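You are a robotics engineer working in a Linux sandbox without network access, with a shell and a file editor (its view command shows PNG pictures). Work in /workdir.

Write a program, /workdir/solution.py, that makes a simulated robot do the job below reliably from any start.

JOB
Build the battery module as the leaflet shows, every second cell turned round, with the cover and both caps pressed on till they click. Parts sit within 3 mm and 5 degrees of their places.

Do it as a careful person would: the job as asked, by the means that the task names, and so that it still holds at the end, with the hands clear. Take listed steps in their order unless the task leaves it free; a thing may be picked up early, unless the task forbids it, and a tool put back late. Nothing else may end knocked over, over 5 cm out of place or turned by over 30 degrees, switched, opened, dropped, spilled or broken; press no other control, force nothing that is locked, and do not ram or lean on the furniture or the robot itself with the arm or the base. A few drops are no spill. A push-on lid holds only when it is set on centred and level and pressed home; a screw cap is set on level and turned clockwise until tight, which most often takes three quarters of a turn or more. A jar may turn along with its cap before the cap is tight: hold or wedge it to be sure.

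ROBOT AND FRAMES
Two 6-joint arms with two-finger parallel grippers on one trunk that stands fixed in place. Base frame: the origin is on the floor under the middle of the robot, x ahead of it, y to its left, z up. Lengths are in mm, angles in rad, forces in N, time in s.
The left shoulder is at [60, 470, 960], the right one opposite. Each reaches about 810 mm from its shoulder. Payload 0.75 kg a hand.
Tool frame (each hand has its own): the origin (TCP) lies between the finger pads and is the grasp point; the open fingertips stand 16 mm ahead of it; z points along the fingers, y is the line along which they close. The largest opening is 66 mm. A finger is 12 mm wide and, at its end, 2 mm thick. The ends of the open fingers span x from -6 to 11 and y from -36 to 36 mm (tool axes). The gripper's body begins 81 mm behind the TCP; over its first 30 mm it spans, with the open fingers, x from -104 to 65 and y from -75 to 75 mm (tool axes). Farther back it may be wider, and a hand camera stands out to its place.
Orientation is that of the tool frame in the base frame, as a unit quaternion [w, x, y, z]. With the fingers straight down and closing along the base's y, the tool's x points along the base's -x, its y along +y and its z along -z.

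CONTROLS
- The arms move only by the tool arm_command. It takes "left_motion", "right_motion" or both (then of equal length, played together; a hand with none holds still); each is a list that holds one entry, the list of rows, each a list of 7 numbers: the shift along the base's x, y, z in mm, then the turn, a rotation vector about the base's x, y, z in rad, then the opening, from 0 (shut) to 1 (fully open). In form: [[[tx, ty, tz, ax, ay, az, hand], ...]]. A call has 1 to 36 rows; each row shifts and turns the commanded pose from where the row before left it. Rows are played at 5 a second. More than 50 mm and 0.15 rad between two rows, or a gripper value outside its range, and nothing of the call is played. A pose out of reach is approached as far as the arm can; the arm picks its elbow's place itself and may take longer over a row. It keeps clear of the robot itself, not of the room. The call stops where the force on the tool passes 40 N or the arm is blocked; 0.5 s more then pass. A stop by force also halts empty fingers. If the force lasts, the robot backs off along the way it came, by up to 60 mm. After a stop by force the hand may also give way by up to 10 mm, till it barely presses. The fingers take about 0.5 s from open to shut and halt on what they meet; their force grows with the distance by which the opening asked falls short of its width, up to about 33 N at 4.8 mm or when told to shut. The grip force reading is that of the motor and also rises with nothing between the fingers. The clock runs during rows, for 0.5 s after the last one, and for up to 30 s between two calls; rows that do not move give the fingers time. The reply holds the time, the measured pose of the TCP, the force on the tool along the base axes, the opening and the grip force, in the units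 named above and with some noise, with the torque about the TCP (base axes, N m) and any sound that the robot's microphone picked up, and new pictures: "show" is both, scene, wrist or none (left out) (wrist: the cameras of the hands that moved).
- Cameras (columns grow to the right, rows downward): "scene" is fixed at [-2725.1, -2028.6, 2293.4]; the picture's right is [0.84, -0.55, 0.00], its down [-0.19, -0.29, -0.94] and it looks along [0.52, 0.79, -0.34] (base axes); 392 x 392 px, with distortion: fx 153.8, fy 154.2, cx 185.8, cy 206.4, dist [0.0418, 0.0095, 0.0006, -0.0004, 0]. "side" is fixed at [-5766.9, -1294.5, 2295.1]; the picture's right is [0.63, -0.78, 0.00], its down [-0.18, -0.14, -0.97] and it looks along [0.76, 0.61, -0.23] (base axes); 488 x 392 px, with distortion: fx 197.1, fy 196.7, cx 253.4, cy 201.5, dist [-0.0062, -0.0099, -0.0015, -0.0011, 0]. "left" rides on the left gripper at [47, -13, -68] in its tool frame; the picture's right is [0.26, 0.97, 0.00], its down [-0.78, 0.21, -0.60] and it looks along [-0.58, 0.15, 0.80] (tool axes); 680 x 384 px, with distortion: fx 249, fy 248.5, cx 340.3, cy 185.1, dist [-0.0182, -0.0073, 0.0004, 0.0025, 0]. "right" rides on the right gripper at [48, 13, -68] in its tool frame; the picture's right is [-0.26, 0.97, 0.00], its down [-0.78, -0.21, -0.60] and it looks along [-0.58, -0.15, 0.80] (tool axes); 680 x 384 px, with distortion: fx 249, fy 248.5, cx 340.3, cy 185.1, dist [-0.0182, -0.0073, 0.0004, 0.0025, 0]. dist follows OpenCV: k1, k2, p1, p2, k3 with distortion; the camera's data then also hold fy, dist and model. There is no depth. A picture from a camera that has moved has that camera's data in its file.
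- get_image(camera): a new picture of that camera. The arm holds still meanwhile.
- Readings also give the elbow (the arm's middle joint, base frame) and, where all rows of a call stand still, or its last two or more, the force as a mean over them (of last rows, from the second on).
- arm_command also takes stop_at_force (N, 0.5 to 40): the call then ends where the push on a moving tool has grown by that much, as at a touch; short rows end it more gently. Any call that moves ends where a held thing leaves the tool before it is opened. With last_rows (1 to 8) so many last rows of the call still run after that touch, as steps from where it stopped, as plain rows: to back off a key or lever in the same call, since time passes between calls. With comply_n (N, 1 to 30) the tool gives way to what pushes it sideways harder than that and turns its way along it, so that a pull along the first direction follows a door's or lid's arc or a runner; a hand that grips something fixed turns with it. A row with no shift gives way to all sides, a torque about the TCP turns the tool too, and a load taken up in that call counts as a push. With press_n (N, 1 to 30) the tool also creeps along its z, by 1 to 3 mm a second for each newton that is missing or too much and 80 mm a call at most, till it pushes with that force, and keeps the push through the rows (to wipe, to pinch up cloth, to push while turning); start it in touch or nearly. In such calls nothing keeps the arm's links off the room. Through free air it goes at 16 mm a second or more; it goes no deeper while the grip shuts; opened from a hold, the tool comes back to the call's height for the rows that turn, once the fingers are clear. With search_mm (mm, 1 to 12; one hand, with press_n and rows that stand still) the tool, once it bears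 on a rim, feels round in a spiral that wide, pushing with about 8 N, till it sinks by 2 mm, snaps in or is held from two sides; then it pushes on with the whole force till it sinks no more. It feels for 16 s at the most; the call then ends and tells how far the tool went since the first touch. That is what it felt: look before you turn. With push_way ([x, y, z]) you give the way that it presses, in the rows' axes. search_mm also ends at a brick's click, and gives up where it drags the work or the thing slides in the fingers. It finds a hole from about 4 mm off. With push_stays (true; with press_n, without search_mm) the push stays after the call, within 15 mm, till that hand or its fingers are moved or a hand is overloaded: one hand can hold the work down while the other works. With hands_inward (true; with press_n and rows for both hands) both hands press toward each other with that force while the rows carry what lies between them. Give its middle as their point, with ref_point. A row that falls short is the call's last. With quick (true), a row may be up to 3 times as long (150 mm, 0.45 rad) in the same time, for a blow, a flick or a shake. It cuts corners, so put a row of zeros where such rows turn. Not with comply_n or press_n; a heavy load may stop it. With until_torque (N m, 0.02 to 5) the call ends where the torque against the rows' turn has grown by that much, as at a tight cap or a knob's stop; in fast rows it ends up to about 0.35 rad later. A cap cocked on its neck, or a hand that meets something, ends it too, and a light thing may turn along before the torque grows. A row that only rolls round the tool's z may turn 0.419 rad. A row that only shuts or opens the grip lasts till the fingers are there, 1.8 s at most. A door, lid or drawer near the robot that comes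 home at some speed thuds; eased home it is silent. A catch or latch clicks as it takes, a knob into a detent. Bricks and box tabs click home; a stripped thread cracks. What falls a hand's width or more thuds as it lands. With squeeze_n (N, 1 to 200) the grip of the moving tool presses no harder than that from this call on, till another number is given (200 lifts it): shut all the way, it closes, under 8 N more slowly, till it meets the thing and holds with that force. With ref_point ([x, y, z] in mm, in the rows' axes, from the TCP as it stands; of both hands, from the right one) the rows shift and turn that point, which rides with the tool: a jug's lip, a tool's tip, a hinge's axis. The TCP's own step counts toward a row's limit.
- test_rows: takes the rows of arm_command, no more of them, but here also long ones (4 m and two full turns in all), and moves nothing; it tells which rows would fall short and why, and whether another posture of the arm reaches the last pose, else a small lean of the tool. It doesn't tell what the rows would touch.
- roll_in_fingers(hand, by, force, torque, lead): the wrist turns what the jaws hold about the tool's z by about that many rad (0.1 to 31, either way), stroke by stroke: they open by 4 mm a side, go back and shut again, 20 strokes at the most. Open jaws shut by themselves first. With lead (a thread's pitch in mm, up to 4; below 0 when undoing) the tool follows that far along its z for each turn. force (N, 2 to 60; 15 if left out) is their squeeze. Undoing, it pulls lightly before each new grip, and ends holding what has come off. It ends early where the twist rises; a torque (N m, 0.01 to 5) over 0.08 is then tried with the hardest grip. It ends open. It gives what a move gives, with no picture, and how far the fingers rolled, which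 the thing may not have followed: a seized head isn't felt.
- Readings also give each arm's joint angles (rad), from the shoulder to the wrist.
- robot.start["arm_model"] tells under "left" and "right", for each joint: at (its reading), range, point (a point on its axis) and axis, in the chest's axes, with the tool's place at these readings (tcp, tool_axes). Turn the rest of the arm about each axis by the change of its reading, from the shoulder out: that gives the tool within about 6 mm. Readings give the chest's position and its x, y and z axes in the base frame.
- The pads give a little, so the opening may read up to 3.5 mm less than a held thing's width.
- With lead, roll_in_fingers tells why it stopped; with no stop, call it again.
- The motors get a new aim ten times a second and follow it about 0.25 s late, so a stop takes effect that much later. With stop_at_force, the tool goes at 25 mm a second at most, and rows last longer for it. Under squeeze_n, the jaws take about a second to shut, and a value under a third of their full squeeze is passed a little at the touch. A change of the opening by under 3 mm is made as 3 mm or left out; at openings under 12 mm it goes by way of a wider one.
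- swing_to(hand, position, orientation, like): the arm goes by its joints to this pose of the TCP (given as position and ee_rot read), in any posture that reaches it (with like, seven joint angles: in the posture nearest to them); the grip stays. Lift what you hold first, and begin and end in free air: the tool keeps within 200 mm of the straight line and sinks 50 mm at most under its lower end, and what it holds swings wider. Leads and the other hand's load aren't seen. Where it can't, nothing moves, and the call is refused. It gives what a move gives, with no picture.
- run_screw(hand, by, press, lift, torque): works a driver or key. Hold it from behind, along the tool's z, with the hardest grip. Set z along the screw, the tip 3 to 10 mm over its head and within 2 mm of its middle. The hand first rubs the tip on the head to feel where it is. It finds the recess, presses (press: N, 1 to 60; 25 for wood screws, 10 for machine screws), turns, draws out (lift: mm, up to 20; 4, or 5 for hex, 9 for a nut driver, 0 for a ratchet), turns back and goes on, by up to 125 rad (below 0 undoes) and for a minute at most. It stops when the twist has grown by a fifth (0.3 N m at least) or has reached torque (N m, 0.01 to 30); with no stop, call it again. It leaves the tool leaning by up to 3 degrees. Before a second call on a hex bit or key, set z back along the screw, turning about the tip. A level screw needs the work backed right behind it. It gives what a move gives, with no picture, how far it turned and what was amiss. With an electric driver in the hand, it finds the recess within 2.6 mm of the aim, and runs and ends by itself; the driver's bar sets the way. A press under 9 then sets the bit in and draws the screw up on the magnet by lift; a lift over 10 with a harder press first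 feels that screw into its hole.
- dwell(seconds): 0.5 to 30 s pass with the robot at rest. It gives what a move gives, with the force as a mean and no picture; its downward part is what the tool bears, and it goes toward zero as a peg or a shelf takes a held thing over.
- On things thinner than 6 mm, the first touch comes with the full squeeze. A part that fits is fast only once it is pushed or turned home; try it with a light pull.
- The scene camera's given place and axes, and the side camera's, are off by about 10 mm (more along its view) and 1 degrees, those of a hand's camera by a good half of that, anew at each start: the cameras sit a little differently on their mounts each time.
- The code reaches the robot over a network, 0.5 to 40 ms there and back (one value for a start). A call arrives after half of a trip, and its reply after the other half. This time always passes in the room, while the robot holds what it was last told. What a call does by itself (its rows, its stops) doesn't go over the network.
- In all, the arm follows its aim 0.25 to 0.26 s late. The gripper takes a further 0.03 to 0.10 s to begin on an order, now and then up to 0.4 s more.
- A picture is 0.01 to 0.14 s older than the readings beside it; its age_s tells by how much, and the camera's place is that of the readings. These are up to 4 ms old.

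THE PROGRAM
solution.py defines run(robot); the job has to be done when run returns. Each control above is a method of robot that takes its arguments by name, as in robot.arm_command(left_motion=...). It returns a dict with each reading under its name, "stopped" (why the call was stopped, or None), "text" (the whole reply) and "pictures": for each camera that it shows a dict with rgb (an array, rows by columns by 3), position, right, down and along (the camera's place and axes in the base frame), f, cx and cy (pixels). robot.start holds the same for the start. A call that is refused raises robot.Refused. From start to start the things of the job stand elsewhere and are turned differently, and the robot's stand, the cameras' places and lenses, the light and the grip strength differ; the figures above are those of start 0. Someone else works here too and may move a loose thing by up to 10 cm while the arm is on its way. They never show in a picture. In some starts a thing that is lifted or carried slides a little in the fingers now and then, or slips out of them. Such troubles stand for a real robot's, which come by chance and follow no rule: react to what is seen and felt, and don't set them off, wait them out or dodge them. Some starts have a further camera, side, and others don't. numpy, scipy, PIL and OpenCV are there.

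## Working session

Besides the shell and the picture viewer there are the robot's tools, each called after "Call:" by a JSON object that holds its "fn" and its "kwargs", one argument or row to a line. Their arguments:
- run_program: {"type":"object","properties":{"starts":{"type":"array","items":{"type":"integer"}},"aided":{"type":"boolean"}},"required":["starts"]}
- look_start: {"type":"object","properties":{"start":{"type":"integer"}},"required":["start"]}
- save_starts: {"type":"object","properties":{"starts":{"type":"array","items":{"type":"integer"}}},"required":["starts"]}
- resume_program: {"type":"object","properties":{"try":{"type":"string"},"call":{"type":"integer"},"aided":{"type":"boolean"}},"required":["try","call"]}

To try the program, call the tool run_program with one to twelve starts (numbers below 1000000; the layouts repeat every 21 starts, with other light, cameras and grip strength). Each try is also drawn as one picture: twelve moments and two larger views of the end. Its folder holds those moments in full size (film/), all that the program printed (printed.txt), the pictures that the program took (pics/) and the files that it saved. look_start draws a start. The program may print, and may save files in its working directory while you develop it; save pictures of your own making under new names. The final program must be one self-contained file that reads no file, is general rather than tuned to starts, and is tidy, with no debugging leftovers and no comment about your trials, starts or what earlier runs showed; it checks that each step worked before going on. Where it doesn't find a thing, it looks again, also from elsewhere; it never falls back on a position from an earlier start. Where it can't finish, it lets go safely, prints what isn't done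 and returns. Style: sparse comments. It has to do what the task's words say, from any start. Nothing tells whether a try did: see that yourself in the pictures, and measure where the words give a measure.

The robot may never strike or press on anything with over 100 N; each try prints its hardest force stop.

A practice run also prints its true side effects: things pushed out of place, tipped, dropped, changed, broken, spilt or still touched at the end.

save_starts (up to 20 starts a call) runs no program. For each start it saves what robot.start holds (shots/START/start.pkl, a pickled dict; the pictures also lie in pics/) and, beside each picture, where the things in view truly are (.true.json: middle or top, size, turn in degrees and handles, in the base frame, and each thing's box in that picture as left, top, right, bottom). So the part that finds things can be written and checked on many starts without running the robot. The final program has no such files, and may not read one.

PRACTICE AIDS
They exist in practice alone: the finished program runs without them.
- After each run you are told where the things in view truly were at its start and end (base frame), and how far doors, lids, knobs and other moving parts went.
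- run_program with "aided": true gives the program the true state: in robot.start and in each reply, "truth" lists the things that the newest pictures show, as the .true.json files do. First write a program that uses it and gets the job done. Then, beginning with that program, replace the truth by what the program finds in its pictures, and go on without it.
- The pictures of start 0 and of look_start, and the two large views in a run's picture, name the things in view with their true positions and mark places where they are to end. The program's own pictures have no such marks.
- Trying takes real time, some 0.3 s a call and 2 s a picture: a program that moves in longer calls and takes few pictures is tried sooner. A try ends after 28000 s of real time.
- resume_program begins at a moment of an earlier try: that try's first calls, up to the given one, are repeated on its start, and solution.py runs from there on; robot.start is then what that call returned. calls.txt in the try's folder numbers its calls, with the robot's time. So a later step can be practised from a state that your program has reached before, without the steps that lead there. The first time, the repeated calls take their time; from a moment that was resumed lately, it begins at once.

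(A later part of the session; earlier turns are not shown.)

```bash
cd /workdir && cat src/c_vision.py src/d_search.py
```

```text
# ---------------------------------------------------------------- pictures

GREEN, BLUE, RED, ORANGE, YELLOW, DARK, GREY, WHITE = range(8)
SUITS = np.zeros((len(PAINTS), 8))
for paints, hues in (("mat", {GREEN: 1}), ("blue", {BLUE: 1}), ("red", {RED: 1}), ("yellow", {YELLOW: 1}),
                     ("wood orange copper", {ORANGE: 1}), ("black ring hole", {DARK: 1, GREY: 0.4}),
                     ("white", {WHITE: 1, GREY: 0.5}), ("vent steel case floor", {GREY: 1, WHITE: 0.7, DARK: 0.6}),
                     ("cover handle", {GREY: 1, DARK: 0.9}), ("pit", dict.fromkeys(range(8), 0.8))):
    SUITS[np.ix_([PAINTS.index(paint) for paint in paints.split()], list(hues))] = list(hues.values())


def classify(image, free):
    hue, saturation, value = cv2.split(cv2.cvtColor(image / 255, cv2.COLOR_RGB2HSV))
    tinted = saturation * value > 0.055
    mat = tinted & (hue > 120) & (hue < 178) & (saturation > 0.28)
    level = np.median(value[mat & free]) if (mat & free).sum() > 1500 else 0.53
    strong = tinted & (saturation > np.where(value > 0.85, 0.28, 0.4))
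    return np.uint8(np.select(
        [mat, strong & (hue > 190) & (hue < 240), strong & ((hue < 13) | (hue > 335)), strong & (hue < 39),
         strong & (hue < 72), value < 0.58 * level, value < min(1.35 * level, 0.88)], range(7), WHITE))


def sample(image, u):
    u = u.astype(np.float32)
    return cv2.remap(image, u[..., 0], u[..., 1], cv2.INTER_LINEAR, borderMode=cv2.BORDER_REPLICATE)


class Lens:
    def __init__(self, fx, fy, cx, cy, width, height):
        self.focal, self.centre, self.size = np.array([fx, fy]), np.array([cx, cy]), np.array([width, height])

    def pixel(self, P):
        return self.focal * P[..., :2] / np.maximum(P[..., 2:], 5) + self.centre

    def ray(self, u):
        return np.concatenate([(u - self.centre) / self.focal, np.ones(u.shape[:-1] + (1,))], -1)

    def shift(self, P, n):
        """Pixels that the points P move along n for a small shift and turn in the camera frame."""
        a = n * self.focal / P[:, 2:]
        a = np.c_[a, -(a * P[:, :2]).sum(1) / P[:, 2]]
        return np.c_[a, np.cross(P, a)]

    def window(self, shape, T, pad):
        P = apply(T, shape.vertices)
        u = self.pixel(P)
        low = np.clip(np.floor(u.min(0)) - pad, 0, self.size).astype(int)
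        high = np.clip(np.ceil(u.max(0)) + pad, 0, self.size).astype(int)
        return (low, high) if (high - low).min() > 12 and P[:, 2].max() > 20 else None

    def outside_fingers(self, mount, width):
        covered = np.zeros(self.size[::-1], np.uint8)
        blade = np.vstack([FINGER.reshape(-1, 3), (20, 5, -40)])
        for s, P in itertools.product((1, -1), (blade, KNUCKLE)):
            u = self.pixel(apply(inv(mount), (P + (0, width / 2, 0)) * (1, s, 1)))
            cv2.fillConvexPoly(covered, cv2.convexHull(np.rint(u).astype(np.int32)), 1)
        return cv2.dilate(covered, np.ones((5, 5), np.uint8)) == 0

    def draw(self, items, low, high, fine=2):
        """Draws (shape, pose in the camera frame) pairs: inverse depth, a face per pixel, and the faces."""
        us, vs = (np.float32(a - 0.5 + (np.arange((b - a) * fine) + 0.5) / fine) for a, b in zip(low, high))
        depth, index = np.zeros((len(vs), len(us)), np.float32), np.zeros((len(vs), len(us)), np.int16)
        faces = [(-1, 0, 0.0, 0.0, 0.0)]
        for owner, (shape, T) in enumerate(items):
            V, N = apply(T, shape.vertices), shape.normals @ T[:3, :3].T
            U = self.pixel(V)
            if (U.max(0) < low).any() or (U.min(0) > high).any():
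                continue
            offset = (N * V[shape.cuts[:-1]]).sum(1)
            for i in np.flatnonzero(offset < -1e-3):
                P, u = V[shape.cuts[i]:shape.cuts[i + 1]], U[shape.cuts[i]:shape.cuts[i + 1]]
                if P[:, 2].min() < 8:
                    u = self.pixel(cut_near(P, 8))
                    if len(u) < 3:
                        continue
                (a0, b0), (a1, b1) = u.min(0), u.max(0)
                (a0, a1), (b0, b1) = us.searchsorted((a0, a1)), vs.searchsorted((b0, b1))
                if a0 >= a1 or b0 >= b1:
                    continue
                X, Y, e = us[a0:a1], vs[b0:b1, None], np.concatenate([u[1:], u[:1]]) - u
                cross = u[:, 0] + (Y - u[:, 1]) * (e[:, 0] / np.where(e[:, 1] == 0, 1, e[:, 1]))
                left = np.where(e[:, 1] > 1e-9, cross, -np.inf).max(1, keepdims=True)
                right = np.where(e[:, 1] < -1e-9, cross, np.inf).min(1, keepdims=True)
                n = N[i] / offset[i]
                z = (np.float32((X - self.centre[0]) * n[0] / self.focal[0])
                     + np.float32((Y - self.centre[1]) * n[1] / self.focal[1] + n[2]))
                front = (X >= left) & (X < right) & (z > depth[b0:b1, a0:a1])
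                np.copyto(depth[b0:b1, a0:a1], z, where=front)
                index[b0:b1, a0:a1][front] = len(faces)
                faces.append((owner, shape.paints[i], *N[i]))
        return depth, index, np.array(faces)


def cut_near(P, near):
    kept = []
    for a, b in zip(P, np.roll(P, -1, 0)):
        if a[2] >= near:
            kept.append(a)
        if (a[2] >= near) != (b[2] >= near):
            kept.append(a + (b - a) * (near - a[2]) / (b[2] - a[2]))
    return np.reshape(kept, (-1, 3))


class View(Lens):
    """A hand camera's picture with the distortion taken out."""

    def __init__(self, picture):
        super().__init__(picture["f"], picture["fy"], picture["cx"], picture["cy"], *picture["rgb"].shape[1::-1])
        K = np.array([[self.focal[0], 0, self.centre[0]], [0, self.focal[1], self.centre[1]], [0, 0, 1]])
        x, y = cv2.initUndistortRectifyMap(K, np.array(picture["dist"], float), None, K, self.size.tolist(), cv2.CV_32FC1)
        self.image = cv2.remap(np.float32(picture["rgb"]), x, y, cv2.INTER_CUBIC, borderMode=cv2.BORDER_REPLICATE)
        self.image = np.clip(self.image, 0, 255)
        self.free = (x > 1) & (x < self.size[0] - 2) & (y > 1) & (y < self.size[1] - 2)
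        U, _, V = np.linalg.svd(np.array([picture["right"], picture["down"], picture["along"]]).T)
        self.read = frame(picture["position"], U @ V)
        self.smooth = {blur: cv2.GaussianBlur(self.image, (0, 0), blur) for blur in (0.6, 1.1)}
        self.hues, self.pose, self.measured = classify(self.smooth[0.6], self.free), None, set()

    def agreement(self, items):
        """Shares of the first item: in plain view, coloured as drawn, and showing the bare mat."""
        shape, T = items[0]
        window = self.window(shape, T, 0)
        if window is None:
            return 0.0, 0.0, 0.0
        low, high = window
        _, index, faces = self.draw(items, low, high, 1)
        area = np.s_[low[1]:high[1], low[0]:high[0]]
        own = (faces[index, 0] == 0) & self.free[area]
        if own.sum() < 40:
            return 0.0, 0.0, 0.0
        whole = cv2.contourArea(cv2.convexHull(np.float32(self.pixel(apply(T, shape.vertices)))))
        hues = self.hues[area][own]
        return own.sum() / whole, SUITS[faces[index[own], 1].astype(int), hues].mean(), (hues == GREEN).mean()

    def edges(self, items, reach):
        """Points on the drawn edges of the first item, and shifts along their normals that suit the picture."""
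        window = self.window(*items[0], 12)
        if window is None:
            return None
        low, high = window
        depth, index, faces = self.draw(items, low, high)
        area, paints = np.s_[low[1]:high[1], low[0]:high[0]], faces[:, 1].astype(int)
        shade = 0.72 + 0.28 * np.clip(faces[:, 2:] @ self.pose[2, :3], -0.5, 1)
        face = index[::2, ::2]
        pure = cv2.morphologyEx(face, cv2.MORPH_GRADIENT, np.ones((3, 3))) == 0
        pure &= self.free[area] & (SUITS[paints[face], self.hues[area]] > 0.45)
        colours = 3 * np.c_[np.array(list(PAINT.values()))[paints] * shade[:, None], np.ones(len(faces))]
        np.add.at(colours, face[pure], np.c_[self.image[area][pure], np.ones(pure.sum())])
        colours = np.float32(colours / colours[:, 3:] - (0, 0, 0, 1))
        colours[0] = 0, 0, 0, 1
        drawn = cv2.resize(colours.take(index, 0), (high - low).tolist(), interpolation=cv2.INTER_AREA)
        beside = cv2.erode(np.float32((drawn[..., 3] > 0.99) & self.free[area]), np.ones((min(reach, 12) + 3,) * 2))[..., None]
        ground = cv2.blur(np.dstack([self.image[area] * beside, beside]), (25, 25)) + 0.01 * np.float32([*PAINT["mat"], 1])
        drawn = drawn[..., :3] + drawn[..., 3:] * ground[..., :3] / ground[..., 3:]
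        blur, step = (0.6, 0.5) if reach < 8 else (1.1, 1.0)
        drawn = cv2.GaussianBlur(drawn, (0, 0), blur + 0.4)
        gx, gy = (cv2.Sobel(drawn, cv2.CV_32F, *d, scale=1 / 8) for d in ((1, 0), (0, 1)))
        xx, yy, xy = (cv2.blur((a * b).sum(2), (3, 3)) for a, b in ((gx, gx), (gy, gy), (gx, gy)))
        g = np.sqrt((gx * gx + gy * gy).sum(2)) * (np.hypot(xx - yy, 2 * xy) > 0.8 * (xx + yy))
        g *= cv2.erode(np.uint8(self.free[area]), np.ones((7, 7), np.uint8))
        g[:4] = g[-4:] = g[:, :4] = g[:, -4:] = 0
        y, x = np.nonzero(g > 5)
        angle = np.arctan2(2 * xy[y, x], xx[y, x] - yy[y, x]) / 2
        n = np.c_[np.cos(angle), np.sin(angle)]
        dx, dy = np.rint(n).astype(int).T
        keep = (g[y, x] >= g[y + dy, x + dx]) & (g[y, x] > g[y - dy, x - dx])
        keep &= np.where(np.abs(n[:, 0]) > np.abs(n[:, 1]), y, x) % (2 if (high - low).prod() < 1e4 else 3) == 0
        u = np.c_[x, y].astype(float)
        a, b = (tuple(np.rint(2 * u + 0.5 + s * 2.2 * n).astype(int).T[::-1]) for s in (1, -1))
        keep &= faces[np.where(depth[a] > depth[b], index[a], index[b]), 0] == 0
        if keep.sum() < 6:
            return None
        z = np.maximum(depth[a], depth[b])
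        z = np.where(np.abs(depth[a] - depth[b]) < 0.02 * z, (depth[a] + depth[b]) / 2, z)
        u, n, z = u[keep], n[keep], z[keep]

        def slopes(image, at, count):
            along = at[:, None] + (np.arange(-count, count + 2) - 0.5)[:, None] * step * n[:, None]
            return np.diff(sum(sample(image, along + k * n[:, None, ::-1] * (1, -1)) for k in (-1, 0, 1)) / 3, axis=1)

        span = int(reach / step)
        A = slopes(drawn, u, 5)
        B = np.lib.stride_tricks.sliding_window_view(slopes(self.smooth[blur], u + low, 5 + span), 11, axis=1)
        aa, bb = (A * A).sum((1, 2))[:, None], np.einsum("nsck,nsck->ns", B, B)
        c = np.einsum("nkc,nsck->ns", A, B) / np.sqrt(aa * (bb + 0.06 * aa + 8 * step))
        before, mid, after = c[:, :-2], c[:, 1:-1], c[:, 2:]
        quality = np.where((mid > before) & (mid >= after) & (mid > 0.45), mid, 0)
        fraction = np.clip(0.5 * (before - after) / np.minimum(before - 2 * mid + after, -1e-6), -0.5, 0.5)
        top = np.argsort(-quality, axis=1)[:, :4]
        shifts = np.take_along_axis((np.arange(1 - span, span) + fraction) * step, top, 1)
        weight = np.clip(np.sqrt(aa[:, 0] / step) / 25, 0.2, 1)
        return self.shift(self.ray(u + low) / z[:, None], n), shifts, np.take_along_axis(quality, top, 1), weight

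    def fit(self, shape, expected, spread, others, reaches, start=None):
        """Fits a pose (camera frame) to the edges; spread is the covariance of the expected one, in its own frame."""
        prior, T = np.linalg.inv(spread), expected if start is None else start
        for reach in reaches:
            found = self.edges([(shape, T)] + others, reach)
            if found is None:
                return None
            J, shifts, quality, weight = found
            J, pull, x = J @ adjoint(T), prior @ log(inv(T) @ expected), np.zeros(6)
            for sigma in np.geomspace(0.7 * reach, max(0.6, reach / 8), 8):
                p = quality ** 2 * np.exp(-((shifts - (J @ x)[:, None]) / sigma) ** 2 / 2)
                total = p.sum(1)
                w = weight * total / (total + 0.15) * quality.max(1) / max(sigma, 1) ** 2
                H, g = J.T @ (J * w[:, None]), J.T @ (w * (p * shifts).sum(1) / np.maximum(total, 1e-12))
                x = np.linalg.solve(H + prior, g + pull)
            T = T @ exp(x)
        hits = ((np.abs(shifts - (J @ x)[:, None]) < 1.2) & (quality > 0.6)).any(1)
        return Fit(T, H, g - H @ x, np.average(hits, weights=weight), hits.sum())

    def find_mount(self, mount, width):
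        """Where the camera sits on the hand, from the outline of the open fingers, and how well that fits."""
        P, D = [], []
        for s in (1, -1):
            for (a, b), t in zip(FINGER, (np.linspace(0.04, 0.7, 16), np.linspace(0.25, 0.75, 5), np.linspace(0.3, 0.95, 16))):
                P.append((a + (b - a) * t[:, None] + (0, width / 2, 0)) * (1, s, 1))
                D.append(np.tile((b - a) * (s, 1, s) * 1e-3, (len(t), 1)))
        P, D, bright = np.vstack(P), np.vstack(D), self.smooth[0.6].max(2)

        def outline(x):
            T = inv(mount @ exp(x))
            u = self.pixel(apply(T, P))
            t = self.pixel(apply(T, P + D)) - u
            return apply(T, P), u, t[:, ::-1] * (1, -1) / norm(t)[:, None]

        C, u, n = outline(np.zeros(6))
        grid = np.mgrid[-13:14, -13:14, -22:23:2].reshape(3, -1).T
        score = []
        for part in np.array_split(grid, 16):
            U = self.pixel(C - part[:, None])
            score.append(np.clip(np.log((sample(bright, U + 3 * n) + 10) / (sample(bright, U - 3 * n) + 10)), -0.1, 0.6).mean(1))
        x = np.r_[grid[np.concatenate(score).argmax()], 0.0, 0.0, 0.0]
        prior = np.diag(np.array([4, 4, 6, 0.009, 0.009, 0.009]) ** -2.0)
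        for reach in (8, 5, 3, 3, 3):
            C, u, n = outline(x)
            s = np.arange(-reach, reach + 0.1, 0.5)
            d = np.diff(sample(bright, u[:, None] + s[:, None] * n[:, None]), axis=1)
            k = d[:, 1:-1].argmax(1) + 1
            before, mid, after = (d[np.arange(len(k)), k + i] for i in (-1, 0, 1))
            r = s[k] + 0.25 + 0.5 * np.clip(0.5 * (before - after) / np.minimum(before - 2 * mid + after, -1e-6), -0.5, 0.5)
            J, dx = -self.shift(C, n), np.zeros(6)
            seen = (mid > 4) & (u[:, 0] > 3) & (u < self.size - 4).all(1)
            for sigma in (reach / 2, reach / 4, 0.5):
                w = 4 * seen / (1 + ((r - J @ dx) / sigma) ** 2)
                dx = np.linalg.solve(J.T @ (J * w[:, None]) + prior, J.T @ (w * r) - prior @ x)
            x += dx
        return mount @ exp(x), ((np.abs(r - J @ dx) < 0.8) & seen).mean()


Fit = namedtuple("Fit", "pose information gradient match hits")
# ---------------------------------------------------------------- searching a picture

# Per kind: how many there are, the grid step of the search, and the hues that must be near.
KINDS = {"case": (1, 7, [ORANGE]), "rack": (1, 7, [YELLOW]), "cover": (1, 7, [RED, WHITE]), "cell": (4, 5, [BLUE]),
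         "separator": (3, 4, [YELLOW]), "stand": (1, 7, [ORANGE]), "link": (3, 3, [ORANGE]),
         "red cap": (1, 3, [RED]), "black cap": (1, 3, [DARK])}
HEIGHT = {"case": 8.0, "separator": 6.0}
AREA = np.array([(170.0, -900.0), (1000.0, 750.0)])
BEARINGS, ELEVATIONS = 16, np.radians([30, 52, 75])


def rest_pose(kind, rest):
    """A part's pose over the table's origin: rest 0 is upright."""
    return planar(0, 0, TABLE + HEIGHT.get(kind, 0.0))


@lru_cache(None)
def templates(kind, rest):
    """For each way of looking at a part: points on it and just beside it, and the hues that suit them."""
    shape, T = SHAPES[kind], rest_pose(kind, rest)
    middle, size = apply(T, shape.middle), norm(shape.high - shape.low)
    lens, rng = Lens(36000 / size, 36000 / size, 80, 80, 160, 160), np.random.default_rng(0)
    rim = int(np.clip(600 / size, 4, 14))
    beside = np.where(SUITS[np.unique(shape.paints[shape.paints != PAINTS.index("pit")])].max(0) > 0.5, 0.1, 0.5)
    beside[GREEN] = 1
    points, suits = [], []
    for bearing, elevation in itertools.product(np.arange(BEARINGS) * 2 * np.pi / BEARINGS, ELEVATIONS):
        R = turn(2, bearing) @ turn(1, -np.pi / 2 - elevation)
        camera = frame(middle - 300 * R[:, 2], R)
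        depth, index, faces = lens.draw([(shape, inv(camera) @ T)], (0, 0), (160, 160), 1)
        paint = faces[index, 1].astype(int)
        weight = (paint > 0) / np.sqrt(np.bincount(paint.ravel())[paint] + 200)
        inside = rng.choice(paint.size, 72, p=weight.ravel() / weight.sum())
        gap = cv2.distanceTransform(np.uint8(paint == 0), cv2.DIST_L2, 3)
        outside = rng.choice(np.flatnonzero((gap > 0.6 * rim) & (gap <= rim)), 48)
        depth = np.where(paint > 0, depth, cv2.dilate(depth, np.ones((2 * rim + 3,) * 2, np.uint8)))
        order = rng.permutation(120)
        chosen = np.r_[inside, outside][order]
        u = np.c_[chosen % 160, chosen // 160].astype(float)
        points.append(apply(camera, lens.ray(u) / depth.ravel()[chosen, None]))
        suits.append(np.vstack([SUITS[paint.ravel()[inside]], np.tile(beside, (48, 1))])[order])
    return np.float32(points), np.float32(suits)


def score(view, hues, kind, rest, places, count):
    """How well the hues (8: hidden) suit a part at each of these places (x, y, yaw)."""
    points, suits = templates(kind, rest)
    suits = np.dstack([suits, np.full(suits.shape[:2], 0.42, np.float32)])
    to_camera, scores = np.float32(inv(view.pose)), []
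    for part in np.array_split(np.float32(places), len(places) * count // 200000 + 1):
        d = view.pose[:2, 3] - part[:, :2]
        bearing = np.rint((np.arctan2(d[:, 1], d[:, 0]) - part[:, 2]) * BEARINGS / 2 / np.pi).astype(int) % BEARINGS
        elevation = np.arctan2(view.pose[2, 3] - TABLE - 30, norm(d))
        way = bearing * len(ELEVATIONS) + np.abs(elevation[:, None] - ELEVATIONS).argmin(1)
        T = to_camera @ np.float32(frame(np.c_[part[:, :2], np.zeros(len(part))], turn(2, part[:, 2])))
        u = np.clip(np.rint(view.pixel(apply(T, points[way, :count]))), 0, view.size - 1).astype(int)
        scores.append(suits[way[:, None], np.arange(count), hues[u[..., 1], u[..., 0]]].mean(1))
    return np.concatenate(scores)


def search(view, free, kind, rest=0):
    """Likely poses of a part in the free pixels, best first."""
    shape, (_, step, needed), T = SHAPES[kind], KINDS[kind], rest_pose(kind, rest)
    hues = np.where(free, view.hues, 8)
    hues[[0, -1]] = hues[:, [0, -1]] = 8
    grid = np.stack(np.meshgrid(*(np.arange(*AREA[:, k], step) for k in (0, 1)), indexing="ij"), -1)
    P = apply(inv(view.pose), np.dstack([grid, np.full(grid.shape[:2], apply(T, shape.middle)[2])]))
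    u = np.clip(np.rint(view.pixel(P)), 0, view.size - 1).astype(int)
    seen = np.where((P[..., 2] > 40) & (norm(P) < 750), hues[u[..., 1], u[..., 0]], 8)
    size = norm((shape.high - shape.low)[:2])
    seeds = cv2.dilate(np.uint8((seen != GREEN) & (seen != 8)), np.ones((3, 3), np.uint8)) > 0
    for hue in needed + [GREEN]:
        seeds &= cv2.blur(np.float32(seen == hue), (int(size / step) + 3,) * 2) > (0.1 if hue == GREEN else 0.008)
    if not seeds.any():
        return []
    sweep = 2 * np.pi / shape.turns if shape.turns else 0.1
    yaws = np.arange(-0.4, 0.41, 0.1) if kind == "case" else np.arange(0, sweep, 2.2 * step / size)
    places = np.array([np.c_[grid[seeds], np.full(seeds.sum(), yaw)] for yaw in yaws]).reshape(-1, 3)
    places = places[np.argsort(-score(view, hues, kind, rest, places, 16))[:4000]]
    scores, found = score(view, hues, kind, rest, places, 120), []
    while len(found) < 6 and scores.max() > 0.62:
        place = places[scores.argmax()]
        for scale in (0.6, 0.3):
            near = place + np.mgrid[-2:3, -2:3, -2:3].reshape(3, -1).T * scale * np.array([step, step, 1.6 * step / size])
            fine = score(view, hues, kind, rest, near, 120)
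            place = near[fine.argmax()]
        found.append((fine.max(), planar(place[0], place[1], 0, place[2] * (shape.turns > 0)) @ T))
        scores[norm(places[:, :2] - place[:2]) < max(18, 0.3 * size)] = 0
    return sorted(found, key=lambda f: -f[0])
```

```bash
cd /workdir && cat src/f_world.py src/h_steps.py
```

```text
# ---------------------------------------------------------------- what is where

Sighting = namedtuple("Sighting", "arm q thing pose information gradient")
ARM_SPREAD = np.array([5, 5, 5, 0.012, 0.012, 0.004, 0.015, 0.015, 0.015, 0.05, 0.05, 0.05,
                       0.7, 0.7, 0.7, 0.005, 0.005, 0.005])
ON_TABLE = np.array([300, 300, 0.1, 0.001, 0.001, 3])
NOISE = np.diag(np.array([0.25, 0.25, 0.3, 0.003, 0.003, 0.002]) ** 2)
PLAY = np.diag(np.array([0.5, 0.5, 0.1, 0.001, 0.001, 0.005]) ** 2)
MAP_STEP = 5.0


class Thing:
    """A part at rest. Once it has moved, a new Thing stands for it."""

    def __init__(self, kind, pose, spread=ON_TABLE, loose=True):
        self.kind, self.shape, self.loose = kind, SHAPES[kind], loose
        self.pose = self.anchor = pose
        self.prior = np.diag(np.asarray(spread, float) ** -2.0)
        if loose:
            A = np.kron(np.eye(2), pose[:3, :3])
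            self.prior = A.T @ self.prior @ A
        self.index, self.seen = None, 0.0


class World:
    def __init__(self, arms):
        self.arms, self.things, self.past, self.sightings = arms, [], [], []
        self.covariance = np.diag(np.tile(ARM_SPREAD, len(arms)) ** 2)
        self.settled = 0
        self.grid = np.stack(np.meshgrid(*(np.arange(*AREA[:, k], MAP_STEP) for k in (0, 1)), indexing="ij"), -1)
        self.mat = np.zeros(self.grid.shape[:2])
        self.table, self.boards = None, []

    def add(self, thing):
        thing.index = len(self.covariance)
        self.covariance = np.pad(self.covariance, (0, 6))
        self.covariance[-6:, -6:] = np.linalg.inv(thing.prior)
        self.things.append(thing)
        return thing

    def remove(self, thing):
        if thing in self.things:
            self.things.remove(thing)
            self.past.append(thing)

    def renew(self, thing):
        self.remove(thing)
        own = slice(thing.index, thing.index + 6)
        fresh = Thing(thing.kind, thing.pose, loose=thing.loose)
        fresh.prior, fresh.seen = np.linalg.inv(self.covariance[own, own] + PLAY), thing.seen
        return self.add(fresh)

    def all(self, kind):
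        return [thing for thing in self.things if thing.kind == kind]

    def lacking(self):
        """The kinds of which a part has not been found."""
        have = [t.kind for t in self.things] + [arm.held.kind for arm in self.arms if arm.held]
        if "stand" not in have and "separator" not in have:
            return [k for k in KINDS if have.count(k) < KINDS[k][0] and k not in ("stand", "separator")]
        return [k for k in KINDS if have.count(k) < KINDS[k][0] and k != "rack"]

    def linearise(self, arm, q, pose):
        """A pose as the camera has it, and how that changes with the arm's errors."""
        tool, base = arm.pose(q), arm.base()
        J = np.c_[adjoint(base), arm.jacobian(q, np.zeros(3)), adjoint(tool)]
        first = 18 * self.arms.index(arm)
        return inv(tool @ arm.mount) @ pose, -adjoint(inv(pose)) @ J, np.arange(first, first + 18)

    def adjust(self, rounds):
        """Bundle adjustment of the arms' errors and the things' poses."""
        things = self.things + self.past
        for _ in range(rounds):
            H, g = np.zeros_like(self.covariance), np.zeros(len(self.covariance))
            for i, arm in enumerate(self.arms):
                own = np.arange(18 * i, 18 * i + 18)
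                H[own, own], g[own] = ARM_SPREAD ** -2.0, -arm.errors * ARM_SPREAD ** -2.0
            for thing in things:
                own = slice(thing.index, thing.index + 6)
                H[own, own], g[own] = thing.prior, thing.prior @ log(inv(thing.pose) @ thing.anchor)
            for i, s in enumerate(self.sightings):
                pose, J, columns = self.linearise(s.arm, s.q, s.thing.pose)
                J, columns = np.c_[J, np.eye(6)], np.r_[columns, s.thing.index + np.arange(6)]
                r = log(inv(pose) @ s.pose) + s.gradient
                w = 1 / (1 + r @ s.information @ r / 30) if i < self.settled else 1
                H[np.ix_(columns, columns)] += w * J.T @ s.information @ J
                g[columns] += w * J.T @ s.information @ r
            self.covariance, self.settled = np.linalg.inv(H), len(self.sightings)
            step = self.covariance @ g
            for i, arm in enumerate(self.arms):
                arm.errors = arm.errors + step[18 * i:18 * i + 18]
            for thing in things:
                thing.pose = thing.pose @ exp(step[thing.index:thing.index + 6])

    def scene(self, arm, view, without=None):
        items = [(t.shape, inv(view.pose) @ t.pose) for t in self.things if t is not without]
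        return items + ([(arm.held.shape, inv(arm.mount) @ arm.held.pose)] if arm.held else [])

    def measure(self, arm, view, thing, start=None):
        """Fits a thing to the picture and keeps the sighting if it is good."""
        expected, J, columns = self.linearise(arm, view.q, thing.pose)
        J, columns = np.c_[J, np.eye(6)], np.r_[columns, thing.index + np.arange(6)]
        spread = 2 * J @ self.covariance[np.ix_(columns, columns)] @ J.T + 4 * NOISE
        doubt = np.sqrt(np.trace(spread[:3, :3])) * view.focal[0] / norm(apply(expected, thing.shape.middle))
        reaches = (7, 3, 3) if start is not None else (5, 3) if doubt < 2 else (10, 5, 3) if doubt < 6 else (24, 12, 6, 3)
        others = self.scene(arm, view, thing)
        fit = view.fit(thing.shape, expected, spread, others, reaches, start)
        if fit is None or fit.match < 0.55 or fit.hits < 12:
            return False
        shown, alike, _ = view.agreement([(thing.shape, fit.pose)] + others)
        if shown < 0.15 * thing.loose or alike < 0.6:
            return False
        H = fit.information / 2
        soft = np.linalg.solve(np.eye(6) + H @ NOISE, H)
        offset = np.linalg.solve(H + 1e-3 * np.linalg.inv(spread), fit.gradient / 2)
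        self.sightings.append(Sighting(arm, view.q, thing, fit.pose, (soft + soft.T) / 2, offset))
        thing.seen += fit.match * min(shown, 0.8)
        view.measured.add(thing)
        return True

    def observe(self, arm, view, kinds=KINDS):
        """Checks the known things against a picture, and searches it for those that are lacking."""
        view.pose = arm.pose(view.q) @ arm.mount
        gone = []
        for thing in sorted(self.things, key=lambda t: -norm(t.shape.high - t.shape.low)):
            items = [(thing.shape, inv(view.pose) @ thing.pose)] + self.scene(arm, view, thing)
            shown, alike, bare = view.agreement(items)
            if shown < (0.2 if thing.loose else 0.02) or norm(items[0][1][:3, 3]) > 620 or thing in view.measured:
                continue
            before = self.covariance[18 * self.arms.index(arm) + 11, 18 * self.arms.index(arm) + 11]
            if self.measure(arm, view, thing):
                if before > 0.01 ** 2:
                    self.adjust(2)
                    view.pose = arm.pose(view.q) @ arm.mount
            elif shown > 0.45 and (bare > 0.3 or thing.seen < 0.6) and thing.loose:
                gone.append(thing)
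        for thing in gone:
            self.remove(thing)
        if self.settled < len(self.sightings):
            self.adjust(2)
        view.pose = arm.pose(view.q) @ arm.mount
        for kind in self.lacking():
            if kind in kinds:
                self.discover(arm, view, kind)

    def take_stock(self, views):
        """Searches the pictures for the large parts first, since bits of them can pass for small ones."""
        for kinds in (("case", "rack", "cover", "cell"), KINDS):
            for arm, view in views:
                self.observe(arm, view, kinds)
        for arm, view in views:
            self.map(arm, view)
        self.chart()

    def unexplained(self, arm, view):
        _, index, _ = view.draw(self.scene(arm, view), (0, 0), view.size, 1)
        return view.free & (cv2.dilate(np.uint8(index > 0), np.ones((3, 3), np.uint8)) == 0)

    def discover(self, arm, view, kind):
        for quality, pose in search(view, self.unexplained(arm, view), kind):
            if quality < 0.74 or kind not in self.lacking():
                return
            parts = [Thing(kind, pose, loose=kind != "case")]
            if kind == "rack":
                parts = [Thing("stand", pose)] + [Thing("separator", pose @ T) for T in RACK]
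                fit = view.fit(SHAPES[kind], inv(view.pose) @ pose, np.diag([10, 10, 5, 0.03, 0.03, 0.1]) ** 2,
                               self.scene(arm, view), (10, 5, 3))
                if fit is None or fit.match < 0.6:
                    continue
                for part in parts:
                    part.start = fit.pose @ inv(pose) @ part.pose
            if any(norm((t.pose - p.pose)[:2, 3]) < 22 for t in self.things for p in parts if t.kind != "stand"):
                continue
            for part in parts:
                self.add(part)
            if sum(self.measure(arm, view, p, getattr(p, "start", inv(view.pose) @ p.pose)) for p in parts) > len(parts) / 2:
                self.adjust(2)
                view.pose = arm.pose(view.q) @ arm.mount
            else:
                del self.things[-len(parts):], self.sightings[self.settled:]
                self.covariance = self.covariance[:parts[0].index, :parts[0].index]

    def map(self, arm, view):
        """Tallies where the bare mat shows."""
        P = apply(inv(view.pose), np.dstack([self.grid, np.full(self.mat.shape, TABLE)]))
        u = np.rint(view.pixel(P)).astype(int)
        inside = (P[..., 2] > 40) & (norm(P) < 750) & ((u >= 0) & (u < view.size)).all(-1)
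        x, y = u[inside].T
        self.mat[inside] += self.unexplained(arm, view)[y, x] * np.where(view.hues[y, x] == GREEN, 1, -0.5)

    def chart(self):
        """Finds the table's outline, and takes what else stands on it for a board that leans back."""
        outline = np.zeros(self.mat.shape, np.uint8)
        cv2.fillConvexPoly(outline, cv2.convexHull(cv2.findNonZero(cv2.erode(np.uint8(self.mat >= 1), np.ones((3, 3))))), 1)
        self.table = outline > 0
        other = cv2.morphologyEx(np.uint8((self.mat < -0.9) & self.table), cv2.MORPH_OPEN, np.ones((7, 25), np.uint8))
        count, labels = cv2.connectedComponents(other)
        self.boards = []
        for label in range(1, count):
            columns = np.flatnonzero((labels == label).any(0))
            x, y = self.grid[(labels == label)[:, columns].argmax(0), columns].T
            inner = slice(len(x) // 6, len(x) - len(x) // 6)
            slope, foot = np.polyfit(y[inner] - y.mean(), x[inner], 1)
            if np.ptp(y) > 250 and abs(slope) < 0.6 and foot > 450:
                pose = planar(foot - 5, y.mean(), TABLE, -np.arctan(slope)) @ frame(R=turn(1, 0.4))
                self.boards.append((pose, np.array([[(0, 200), (-np.ptp(y) / 2, np.ptp(y) / 2), (0, 310)]])))
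                self.table &= labels != label
# ---------------------------------------------------------------- the leaflet's steps

FLOOR, RIB, WASHER, COVER = 5.0, 25.0, 104.0, 90.0
# A gate is a narrow on a part's way down: its height over the seat, and the play along x and y.
GATES = {"cell": [(95, 3.0, 1.6), (56, 2.6, 1.6), (18, 2.6, 1.5)], "separator": [(76.5, 3.0, 1.2), (36, 2.8, 2.0)],
         "link": [(12, 1.6, 1.6)], "cover": [(10.5, 1.0, 2.0)], "red cap": [(5.5, 1.6, 1.6)], "black cap": [(5.5, 1.6, 1.6)]}


class Step:
    """A part's place in the case's frame, and how far above it the fingers may let go."""

    def __init__(self, name, kind, x, y, z, yaw, lifts, leans=(0,)):
        self.name, self.kind, self.pose, self.lifts, self.leans = name, kind, planar(x, y, z, yaw), lifts, leans
        self.gates, self.thing = GATES[kind], None

    def place(self, world):
        return world.all("case")[0].pose @ self.pose

    def goals(self, world):
        """The poses that would do, with a cost for those that lean."""
        turns = SHAPES[self.kind].turns or 12
        return [(self.place(world) @ frame(R=turn(2, k * 2 * np.pi / turns) @ turn(0, a) @ turn(1, b)), 12 * (abs(a) + abs(b)))
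                for k in range(turns) for a in self.leans for b in self.leans]


def leaflet_steps():
    slot = {k: (2.5 - k) * PITCH for k in (1, 2, 3, 4)}
    steps = [Step(f"cell {k}", "cell", 0, slot[k], FLOOR, 0 if k % 2 else np.pi, (0, 4, 8, 11, 14)) for k in (1, 3, 2, 4)]
    steps += [Step(f"separator {k}", "separator", 0, (2 - k) * PITCH, RIB, 0, (0, 4, 8, 14, 20)) for k in (1, 2, 3)]
    steps += [Step(f"link {k}-{k + 1}", "link", POST if k % 2 else -POST, (2 - k) * PITCH, WASHER, np.pi / 2,
                   (0, 3, 5, 7), (0, -0.14, 0.14)) for k in (1, 3, 2)]
    steps.append(Step("cover", "cover", 0, 0, COVER, 0, (0,)))
    return steps + [Step(kind, kind, -POST, slot[k], COVER + 28, 0, (0,)) for kind, k in (("black cap", 1), ("red cap", 4))]
```

```bash
cd /workdir && cat src/g_plan.py
```

```text
# ---------------------------------------------------------------- planning

Grasp = namedtuple("Grasp", "pose width cost")
Tweak = namedtuple("Tweak", "lift skew spare rise", defaults=[30])
Plan = namedtuple("Plan", "cost arm thing grasp tweak goal lift final")
# Jaws that close askew turn a part into line, which brings far parts within reach.
PICKS = [Tweak(0, 0, 8)] + [Tweak(0, s * skew, 26) for skew in (0.15, 0.3, 0.45, 0.6) for s in (1, -1)]
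ROBOT_BODY = (frame(), np.array([[(-300, 205), (-700, 700), (500, 800)]], float))
PAD = np.array([3.5, 0, 10])
SHAKY = 7.0  # a grasp that costs this much only serves to bring a part nearer


def finger_points():
    points = []
    for z in (16, 13, 10, 6, 2, -3, -8, -14, -20, -27, -34, -42, -52, -62):
        back, front, outer = -0.8 + 0.366 * (z - 16), 8.9 - 0.2 * (z - 16), min(2.3 - 0.43 * (z - 16), 28)
        for x in np.linspace(back, front if z > -45 else 30, 3 if z > -10 else 5):
            points += [(x, 0.1 * (16 - z), z), (x, outer, z)]
        points += [(x, outer / 2, z) for x in (back, front) if z < 4]
    return np.array(points)


FINGER_POINTS = finger_points()
BODY_BALLS = np.array([(x, y, -80, 22) for x in (-12, 12) for y in (-55, -28, 0, 28, 55)]
                      + [(0, 0, z, 42) for z in (-115, -150, -185, -215)] + [(47, y, -74, 21) for y in (-13, 13)]
                      + [(x, y, -104, 26) for x in (-50, -82) for y in (-8, 8)], float)

FOREARM_BALLS = np.array([(0, 0, -z, 36) for z in (40, 85, 130, 175)], float)


def hand_balls(width, held=None):
    """Balls (x, y, z, radius) that cover the hand and what it holds, in the tool frame."""
    points = [(FINGER_POINTS + (0, width / 2, 0)) * (1, s, 1) for s in (1, -1)]
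    if held:
        points.append(apply(held.pose, part_balls(held.kind)[:, :3]))
    points = np.vstack(points)
    return np.vstack([np.c_[points, np.zeros(len(points))], BODY_BALLS])


@lru_cache(None)
def part_balls(kind):
    return np.vstack([list(itertools.product(*(np.linspace(a, b, int((b - a) / 22) + 2) for a, b in extent), [0]))
                      for extent in SHAPES[kind].boxes])


def solids(world, without=()):
    return [(t.pose, t.shape.boxes) for t in world.things if t not in without] + world.boards + [ROBOT_BODY]


def clearance(poses, balls, obstacles, table=True):
    """The least gap, 30 at most, that the balls have at each of these poses."""
    P = np.float32(apply(poses, balls[:, :3]))
    radii = np.broadcast_to(np.float32(balls[:, 3]), P.shape[:2])
    gaps = np.minimum(P[..., 2] - TABLE - radii, 30) if table else np.full(P.shape[:2], 30.0)
    for pose, boxes in obstacles:
        Q = apply(np.float32(inv(pose)), P)
        low, high = boxes[..., 0].min(0), boxes[..., 1].max(0)
        near = (np.abs(Q - (low + high) / 2) - (high - low) / 2).max(-1) < radii + 30
        d = np.abs(Q[near][:, None] - boxes.mean(2)) - np.ptp(boxes, axis=2) / 2
        d = norm(np.maximum(d, 0)) + np.minimum(d.max(-1), 0)
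        gaps[near] = np.minimum(gaps[near], d.min(1, initial=99) - radii[near])
    return gaps.min(1)


def room(arm, q, balls, obstacles):
    return np.minimum(clearance(arm.pose(q), balls, obstacles), clearance(arm.forearm(q), FOREARM_BALLS, obstacles))


@lru_cache(None)
def grasps(kind):
    """Tool poses in the part's frame, with the width gripped and a cost."""
    across, along = (0, np.pi), (np.pi / 2, -np.pi / 2)
    round_about = np.arange(12) * np.pi / 6
    cap = [(round_about, 24, 0, 10, 0)]
    families = {"cell": [(across, 28, 0, 83, 0), ([0], 28, -12, 83, 1.2), ([np.pi], 28, 12, 83, 1.2),
                         (round_about, 6.4, POST, 100, SHAKY), (round_about, 6.4, -POST, 100, SHAKY)],
                "separator": [(across, 3, 0, 81, 0)], "link": [(across, 18.2, 0, 5, 0), (along, 16.2, 0, 8, 0.2)],
                "cover": [(along, 14, 0, 37, 0), (across, 56, 0, 37, 0.5)], "red cap": cap, "black cap": cap}[kind]
    found = []
    for headings, width, x, tip, cost in families:
        for heading, tilt, flip in itertools.product(headings, np.radians(range(0, 80, 5)), (0, np.pi)):
            R = tool_down(heading, tilt) @ turn(2, flip)
            p = (x, 0, 0) - R @ PAD
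            p[2] = tip - (FINGER_POINTS[:6] * (1, 0, 1) @ R[2]).min()
            found.append((frame(p, R), width, cost + (tilt / 0.8) ** 2))
    return Grasp(*map(np.array, zip(*found)))


def strain(q):
    """A cost for postures near the joints' limits; endless beyond them."""
    _, shoulder, elbow, roll, pitch, spin = np.moveaxis(q, -1, 0)
    soft = np.maximum([12 * (shoulder - 1.12), 4 * (1.1 - elbow), 8 * (0.8 - elbow), 3 * (0.55 - pitch), np.abs(spin) - 2.6], 0).sum(0)
    return np.where(slack(q) > 0.02, soft + 0.1 * roll ** 2, np.inf)


def crowding(gap, least):
    return np.where(gap > least, 0.15 * np.maximum(6 - gap, 0), np.inf)


def grasp_costs(arm, kind, G, pose, obstacles, tweaks, least, wanted=True):
    """The cost of each wanted grasp of a part at this pose, and the tweak that gives it."""
    costs, chosen = np.full(len(G.cost), np.inf), np.zeros(len(G.cost), int)
    for k, tweak in enumerate(tweaks):
        raised = shifted(pose, tweak.lift * UP)
        turned = raised @ planar(0, 0, 0, tweak.skew)
        overlap = max(-clearance(turned[None], part_balls(kind), obstacles, False)[0], 0) if tweak.skew else 0
        if overlap > 22:
            continue
        T = turned @ G.pose
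        q = arm.joints(T)
        reach = np.maximum(strain(q), strain(arm.joints(shifted(T, (tweak.rise - tweak.lift) * UP))))
        reach += 0.02 * tweak.lift + 5 * abs(tweak.skew) + 0.3 * overlap
        for width in np.unique(G.width):
            todo = np.flatnonzero(wanted & (reach < costs) & (G.width == width))
            if len(todo):
                balls = hand_balls(min(width + 2 * tweak.spare, OPEN))
                own = clearance(T[todo], balls, [(raised, SHAPES[kind].boxes)], False) + 3 * (not tweak.skew)
                cost = reach[todo] + crowding(np.minimum(room(arm, q[todo], balls, obstacles), own), least)
                better = cost < costs[todo]
                costs[todo[better]], chosen[todo[better]] = cost[better], k
    return costs, chosen


def staging_places(world, kind, obstacles):
    """Upright poses on the bare mat, well clear of its edges and of other things."""
    free = cv2.distanceTransform(np.uint8(world.table & (world.mat >= 1)), cv2.DIST_L2, 5) * MAP_STEP
    radius, turns = norm(SHAPES[kind].high[:2]), SHAPES[kind].turns
    spots = world.grid[::5, ::5][free[::5, ::5] > radius + 12]
    gaps = clearance(frame(np.c_[spots, np.full(len(spots), TABLE + 5)]), np.array([(0, 0, 0, radius)]), obstacles, False)
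    yaws = np.arange(0, 2 * np.pi / turns - 0.01, np.pi / 8) if turns else np.arange(12) * np.pi / 6
    return np.array([planar(x, y, TABLE, yaw) for x, y in spots[gaps > 14] for yaw in yaws]).reshape(-1, 4, 4)


class Planner:
    """Ways to bring a part to a step's place, straight or by way of the table."""

    def __init__(self, world, step):
        self.world, self.step, self.kind = world, step, step.kind
        self.placing = {arm: self.finals(arm, grasps(self.kind)) for arm in world.arms}

    def finals(self, arm, G):
        """For each grasp, the cost of the best goal, that goal, and the lift at which to let go."""
        goals, tweaks = self.step.goals(self.world), [Tweak(lift, 0, 2.5, self.step.gates[0][0] + 10) for lift in self.step.lifts]
        obstacles = solids(self.world, [self.step.thing])
        tried = [grasp_costs(arm, self.kind, G, goal, obstacles, tweaks, 0.8, G.cost < SHAKY) for goal, _ in goals]
        costs = np.array([own + extra for (own, _), (_, extra) in zip(tried, goals)])
        return costs.min(0), [(goals[k][0], tweaks[tried[k][1][i]].lift) for i, k in enumerate(costs.argmin(0))]

    def picks(self, things, shunned):
        """Plans that begin with a pick, best first."""
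        G, found, picking = grasps(self.kind), [], {}
        for arm, thing in itertools.product(self.world.arms, things):
            cost, tweak = grasp_costs(arm, self.kind, G, thing.pose, solids(self.world, [thing]), PICKS, 2)
            picking[arm, thing] = cost + G.cost + shunned(arm, thing), tweak
            total, ends = picking[arm, thing][0] + self.placing[arm][0], self.placing[arm][1]
            found += [Plan(total[i], arm, thing, i, PICKS[tweak[i]], *ends[i], True)
                      for i in np.argsort(total)[:6] if np.isfinite(total[i])]
        if min([plan.cost for plan in found], default=np.inf) > 4:
            for (arm, thing), (cost, tweak) in picking.items():
                found += [Plan(total, arm, thing, i, PICKS[tweak[i]], place, 0, False)
                          for total, i, place in self.detours(arm, G, cost, thing.pose, solids(self.world, [thing]))]
        return sorted(found, key=lambda plan: plan.cost)

    def places(self, arm, final):
        """Plans for the part that the arm holds, best first."""
        G = Grasp(inv(arm.held.pose)[None], np.array([arm.held.width]), np.zeros(1))
        (cost,), (end,) = self.finals(arm, G)
        if np.isfinite(cost) and final:
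            yield Plan(cost, arm, None, 0, None, *end, True)
        found = self.detours(arm, G, G.cost, arm.tool(), solids(self.world))
        for total, _, place in sorted(found, key=lambda f: f[0]):
            yield Plan(total, arm, None, 0, None, place, 0, False)

    def detours(self, arm, first, costs, start, obstacles):
        """Places on the table that one of the first grasps reaches and from which the goal can be reached."""
        if self.kind == "separator" or np.isinf(costs).all():
            return []
        G, found, places = grasps(self.kind), [], staging_places(self.world, self.kind, obstacles)

        def leg(arm, G, own):
            best = np.argsort(own)[:30]
            return (strain(arm.joints(places[:, None] @ G.pose[best])) + own[best]).min(1)

        onward = np.min([leg(a, G, G.cost + self.placing[a][0]) for a in self.world.arms], 0)
        again = leg(arm, G, G.cost) + 15
        rough = leg(arm, first, costs) + np.minimum(onward, again) + 0.002 * norm(places[:, :2, 3] - start[:2, 3])
        for _ in range(12):
            if rough.min(initial=np.inf) == np.inf:
                break
            k = rough.argmin()
            rough[norm(places[:, :2, 3] - places[k, :2, 3]) < 30] += 0.7
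            rough[k] = np.inf
            down = costs + grasp_costs(arm, self.kind, first, places[k], obstacles, [Tweak(0, 0, 4)], 3, costs < costs.min() + 3)[0]
            then = min((G.cost + self.placing[a][0] + grasp_costs(a, self.kind, G, places[k], obstacles, PICKS[:1], 4,
                                                                  np.isfinite(self.placing[a][0]))[0]).min() for a in self.world.arms)
            if np.isfinite(down.min() + min(then, again[k])):
                found.append((down.min() + min(then, again[k]) + 3, down.argmin(), places[k]))
        return found


def within_reach(arm, T):
    """The pose, drawn in toward the shoulder where it is too far."""
    d = apply(T, (0, 0, -HAND)) - arm.base()[:3, 3]
    level = norm(d[..., :2])
    excess = np.maximum(level - np.sqrt(np.maximum(598 ** 2 - d[..., 2] ** 2, 1)), 0)
    return shifted(T, -d * (1, 1, 0) * (excess / level)[..., None])


def straight(arm, A, B, step=6.0):
    d = log(inv(A) @ B)
    count = int(max(norm(d[:3]) / step, norm(d[3:]) / 0.04)) + 1
    return arm.joints(within_reach(arm, np.array([A @ exp(d * s) for s in np.linspace(0, 1, count + 1)])))


def crossings(arm, a, b):
    """Ways from one posture to another: level ones first, round either way, then straight in the joints."""
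    A, B, shoulder = arm.pose(a), arm.pose(b), arm.base()[:3, 3]
    s = np.linspace(0, 1, 41)
    ends = np.array([apply(T, (0, 0, -HAND)) - shoulder for T in (A, B)])
    r, azimuth, z = (np.interp(s, (0, 1), v) for v in (norm(ends[:, :2]), np.arctan2(ends[:, 1], ends[:, 0]), ends[:, 2]))
    wrist = shoulder + np.c_[r * np.cos(azimuth), r * np.sin(azimuth), z]
    D = B[:3, :3] @ A[:3, :3].T
    yaw = np.arctan2(D[1, 0] - D[0, 1], D[0, 0] + D[1, 1])
    for swing in (yaw, yaw - np.copysign(2 * np.pi, yaw)):
        lean = rotvec(turn(2, -swing) @ D)
        R = turn(2, swing * s) @ Rotation.from_rotvec(lean * s[:, None]).as_matrix() @ A[:3, :3]
        yield arm.joints(within_reach(arm, frame(wrist + HAND * R[:, :, 2], R)))
    yield np.linspace(a, b, 41)


def route(world, arm, start, goal, held, width, without=()):
    """Legs of joint angles that lead clear of everything: up, across and down. None if there are none."""
    A, B = arm.pose(start), arm.pose(goal)
    balls, obstacles = hand_balls(width, held), solids(world, without)
    ends = room(arm, np.array([start, goal]), balls, obstacles)
    drop = max(T[2, 3] - (apply(T, balls[:, :3])[:, 2] - balls[:, 3]).min() for T in (A, B))
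    fallback = None
    for height in TABLE + drop + np.array([0, 50, 90, 135, 160, 190, 230, 280]):
        up = straight(arm, A, shifted(A, max(height - A[2, 3], 0) * UP), 12)
        down = straight(arm, shifted(B, max(height - B[2, 3], 0) * UP), B, 12)
        if any(not sound(leg) or room(arm, leg, balls, obstacles).min() < min(end, 6) - 2
               for leg, end in zip((up, down), ends)):
            continue
        for across in crossings(arm, up[-1], down[0]):
            T = arm.pose(across)
            travelled = np.minimum(norm(T[:, :3, 3] - T[0, :3, 3]), norm(T[:, :3, 3] - T[-1, :3, 3]))
            if sound(across) and (room(arm, across, balls, obstacles) > np.minimum(8 + 0.3 * travelled, 24)).all():
                if not held or (T[:, 2, :3] @ A[2, :3]).min() > min(B[2, :3] @ A[2, :3], 0.94) - 0.01:
                    return up, across, down
                fallback = fallback or (up, across, down)
    return fallback


def sound(path):
    return slack(path).min() > min(slack(path[0]), slack(path[-1]), 0) - 0.03 and np.abs(np.diff(path, axis=0)).max() < 0.45


def viewpoints(world, arm, point, distances, without=()):
    """Postures, with their costs, from which the camera sees the point between the open fingers."""
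    R = np.array([tool_down(heading, tilt) @ turn(2, flip) for heading in np.arange(16) * np.pi / 8
                  for tilt in np.radians([0, 15, 30, 45]) for flip in (0, np.pi)])
    T = np.concatenate([frame(point - R @ apply(arm.mount, (0, -0.08 * d, d)), R) for d in distances])
    q, rays = arm.joints(T), apply(T, arm.mount[:3, 3]) - point
    cost = strain(q) + 3 * (1 - rays[:, 2] / norm(rays)) + norm(rays) / 150 + 0.4 * np.abs(q - arm.q).max(1)
    keep = np.flatnonzero(np.isfinite(cost) & (rays[:, 2] > 0.5 * norm(rays)))
    keep = keep[room(arm, q[keep], hand_balls(OPEN), solids(world)) > 18]
    sight = point + np.linspace(0.12, 0.8, 16)[:, None, None] * rays[keep]
    gaps = clearance(frame(sight.reshape(-1, 3)), np.zeros((1, 4)), solids(world, without), False)
    cost[keep] += 0.2 * np.maximum(10 - gaps.reshape(16, -1).min(0), 0)
    return [(cost[i], q[i], point + rays[i]) for i in keep]
```

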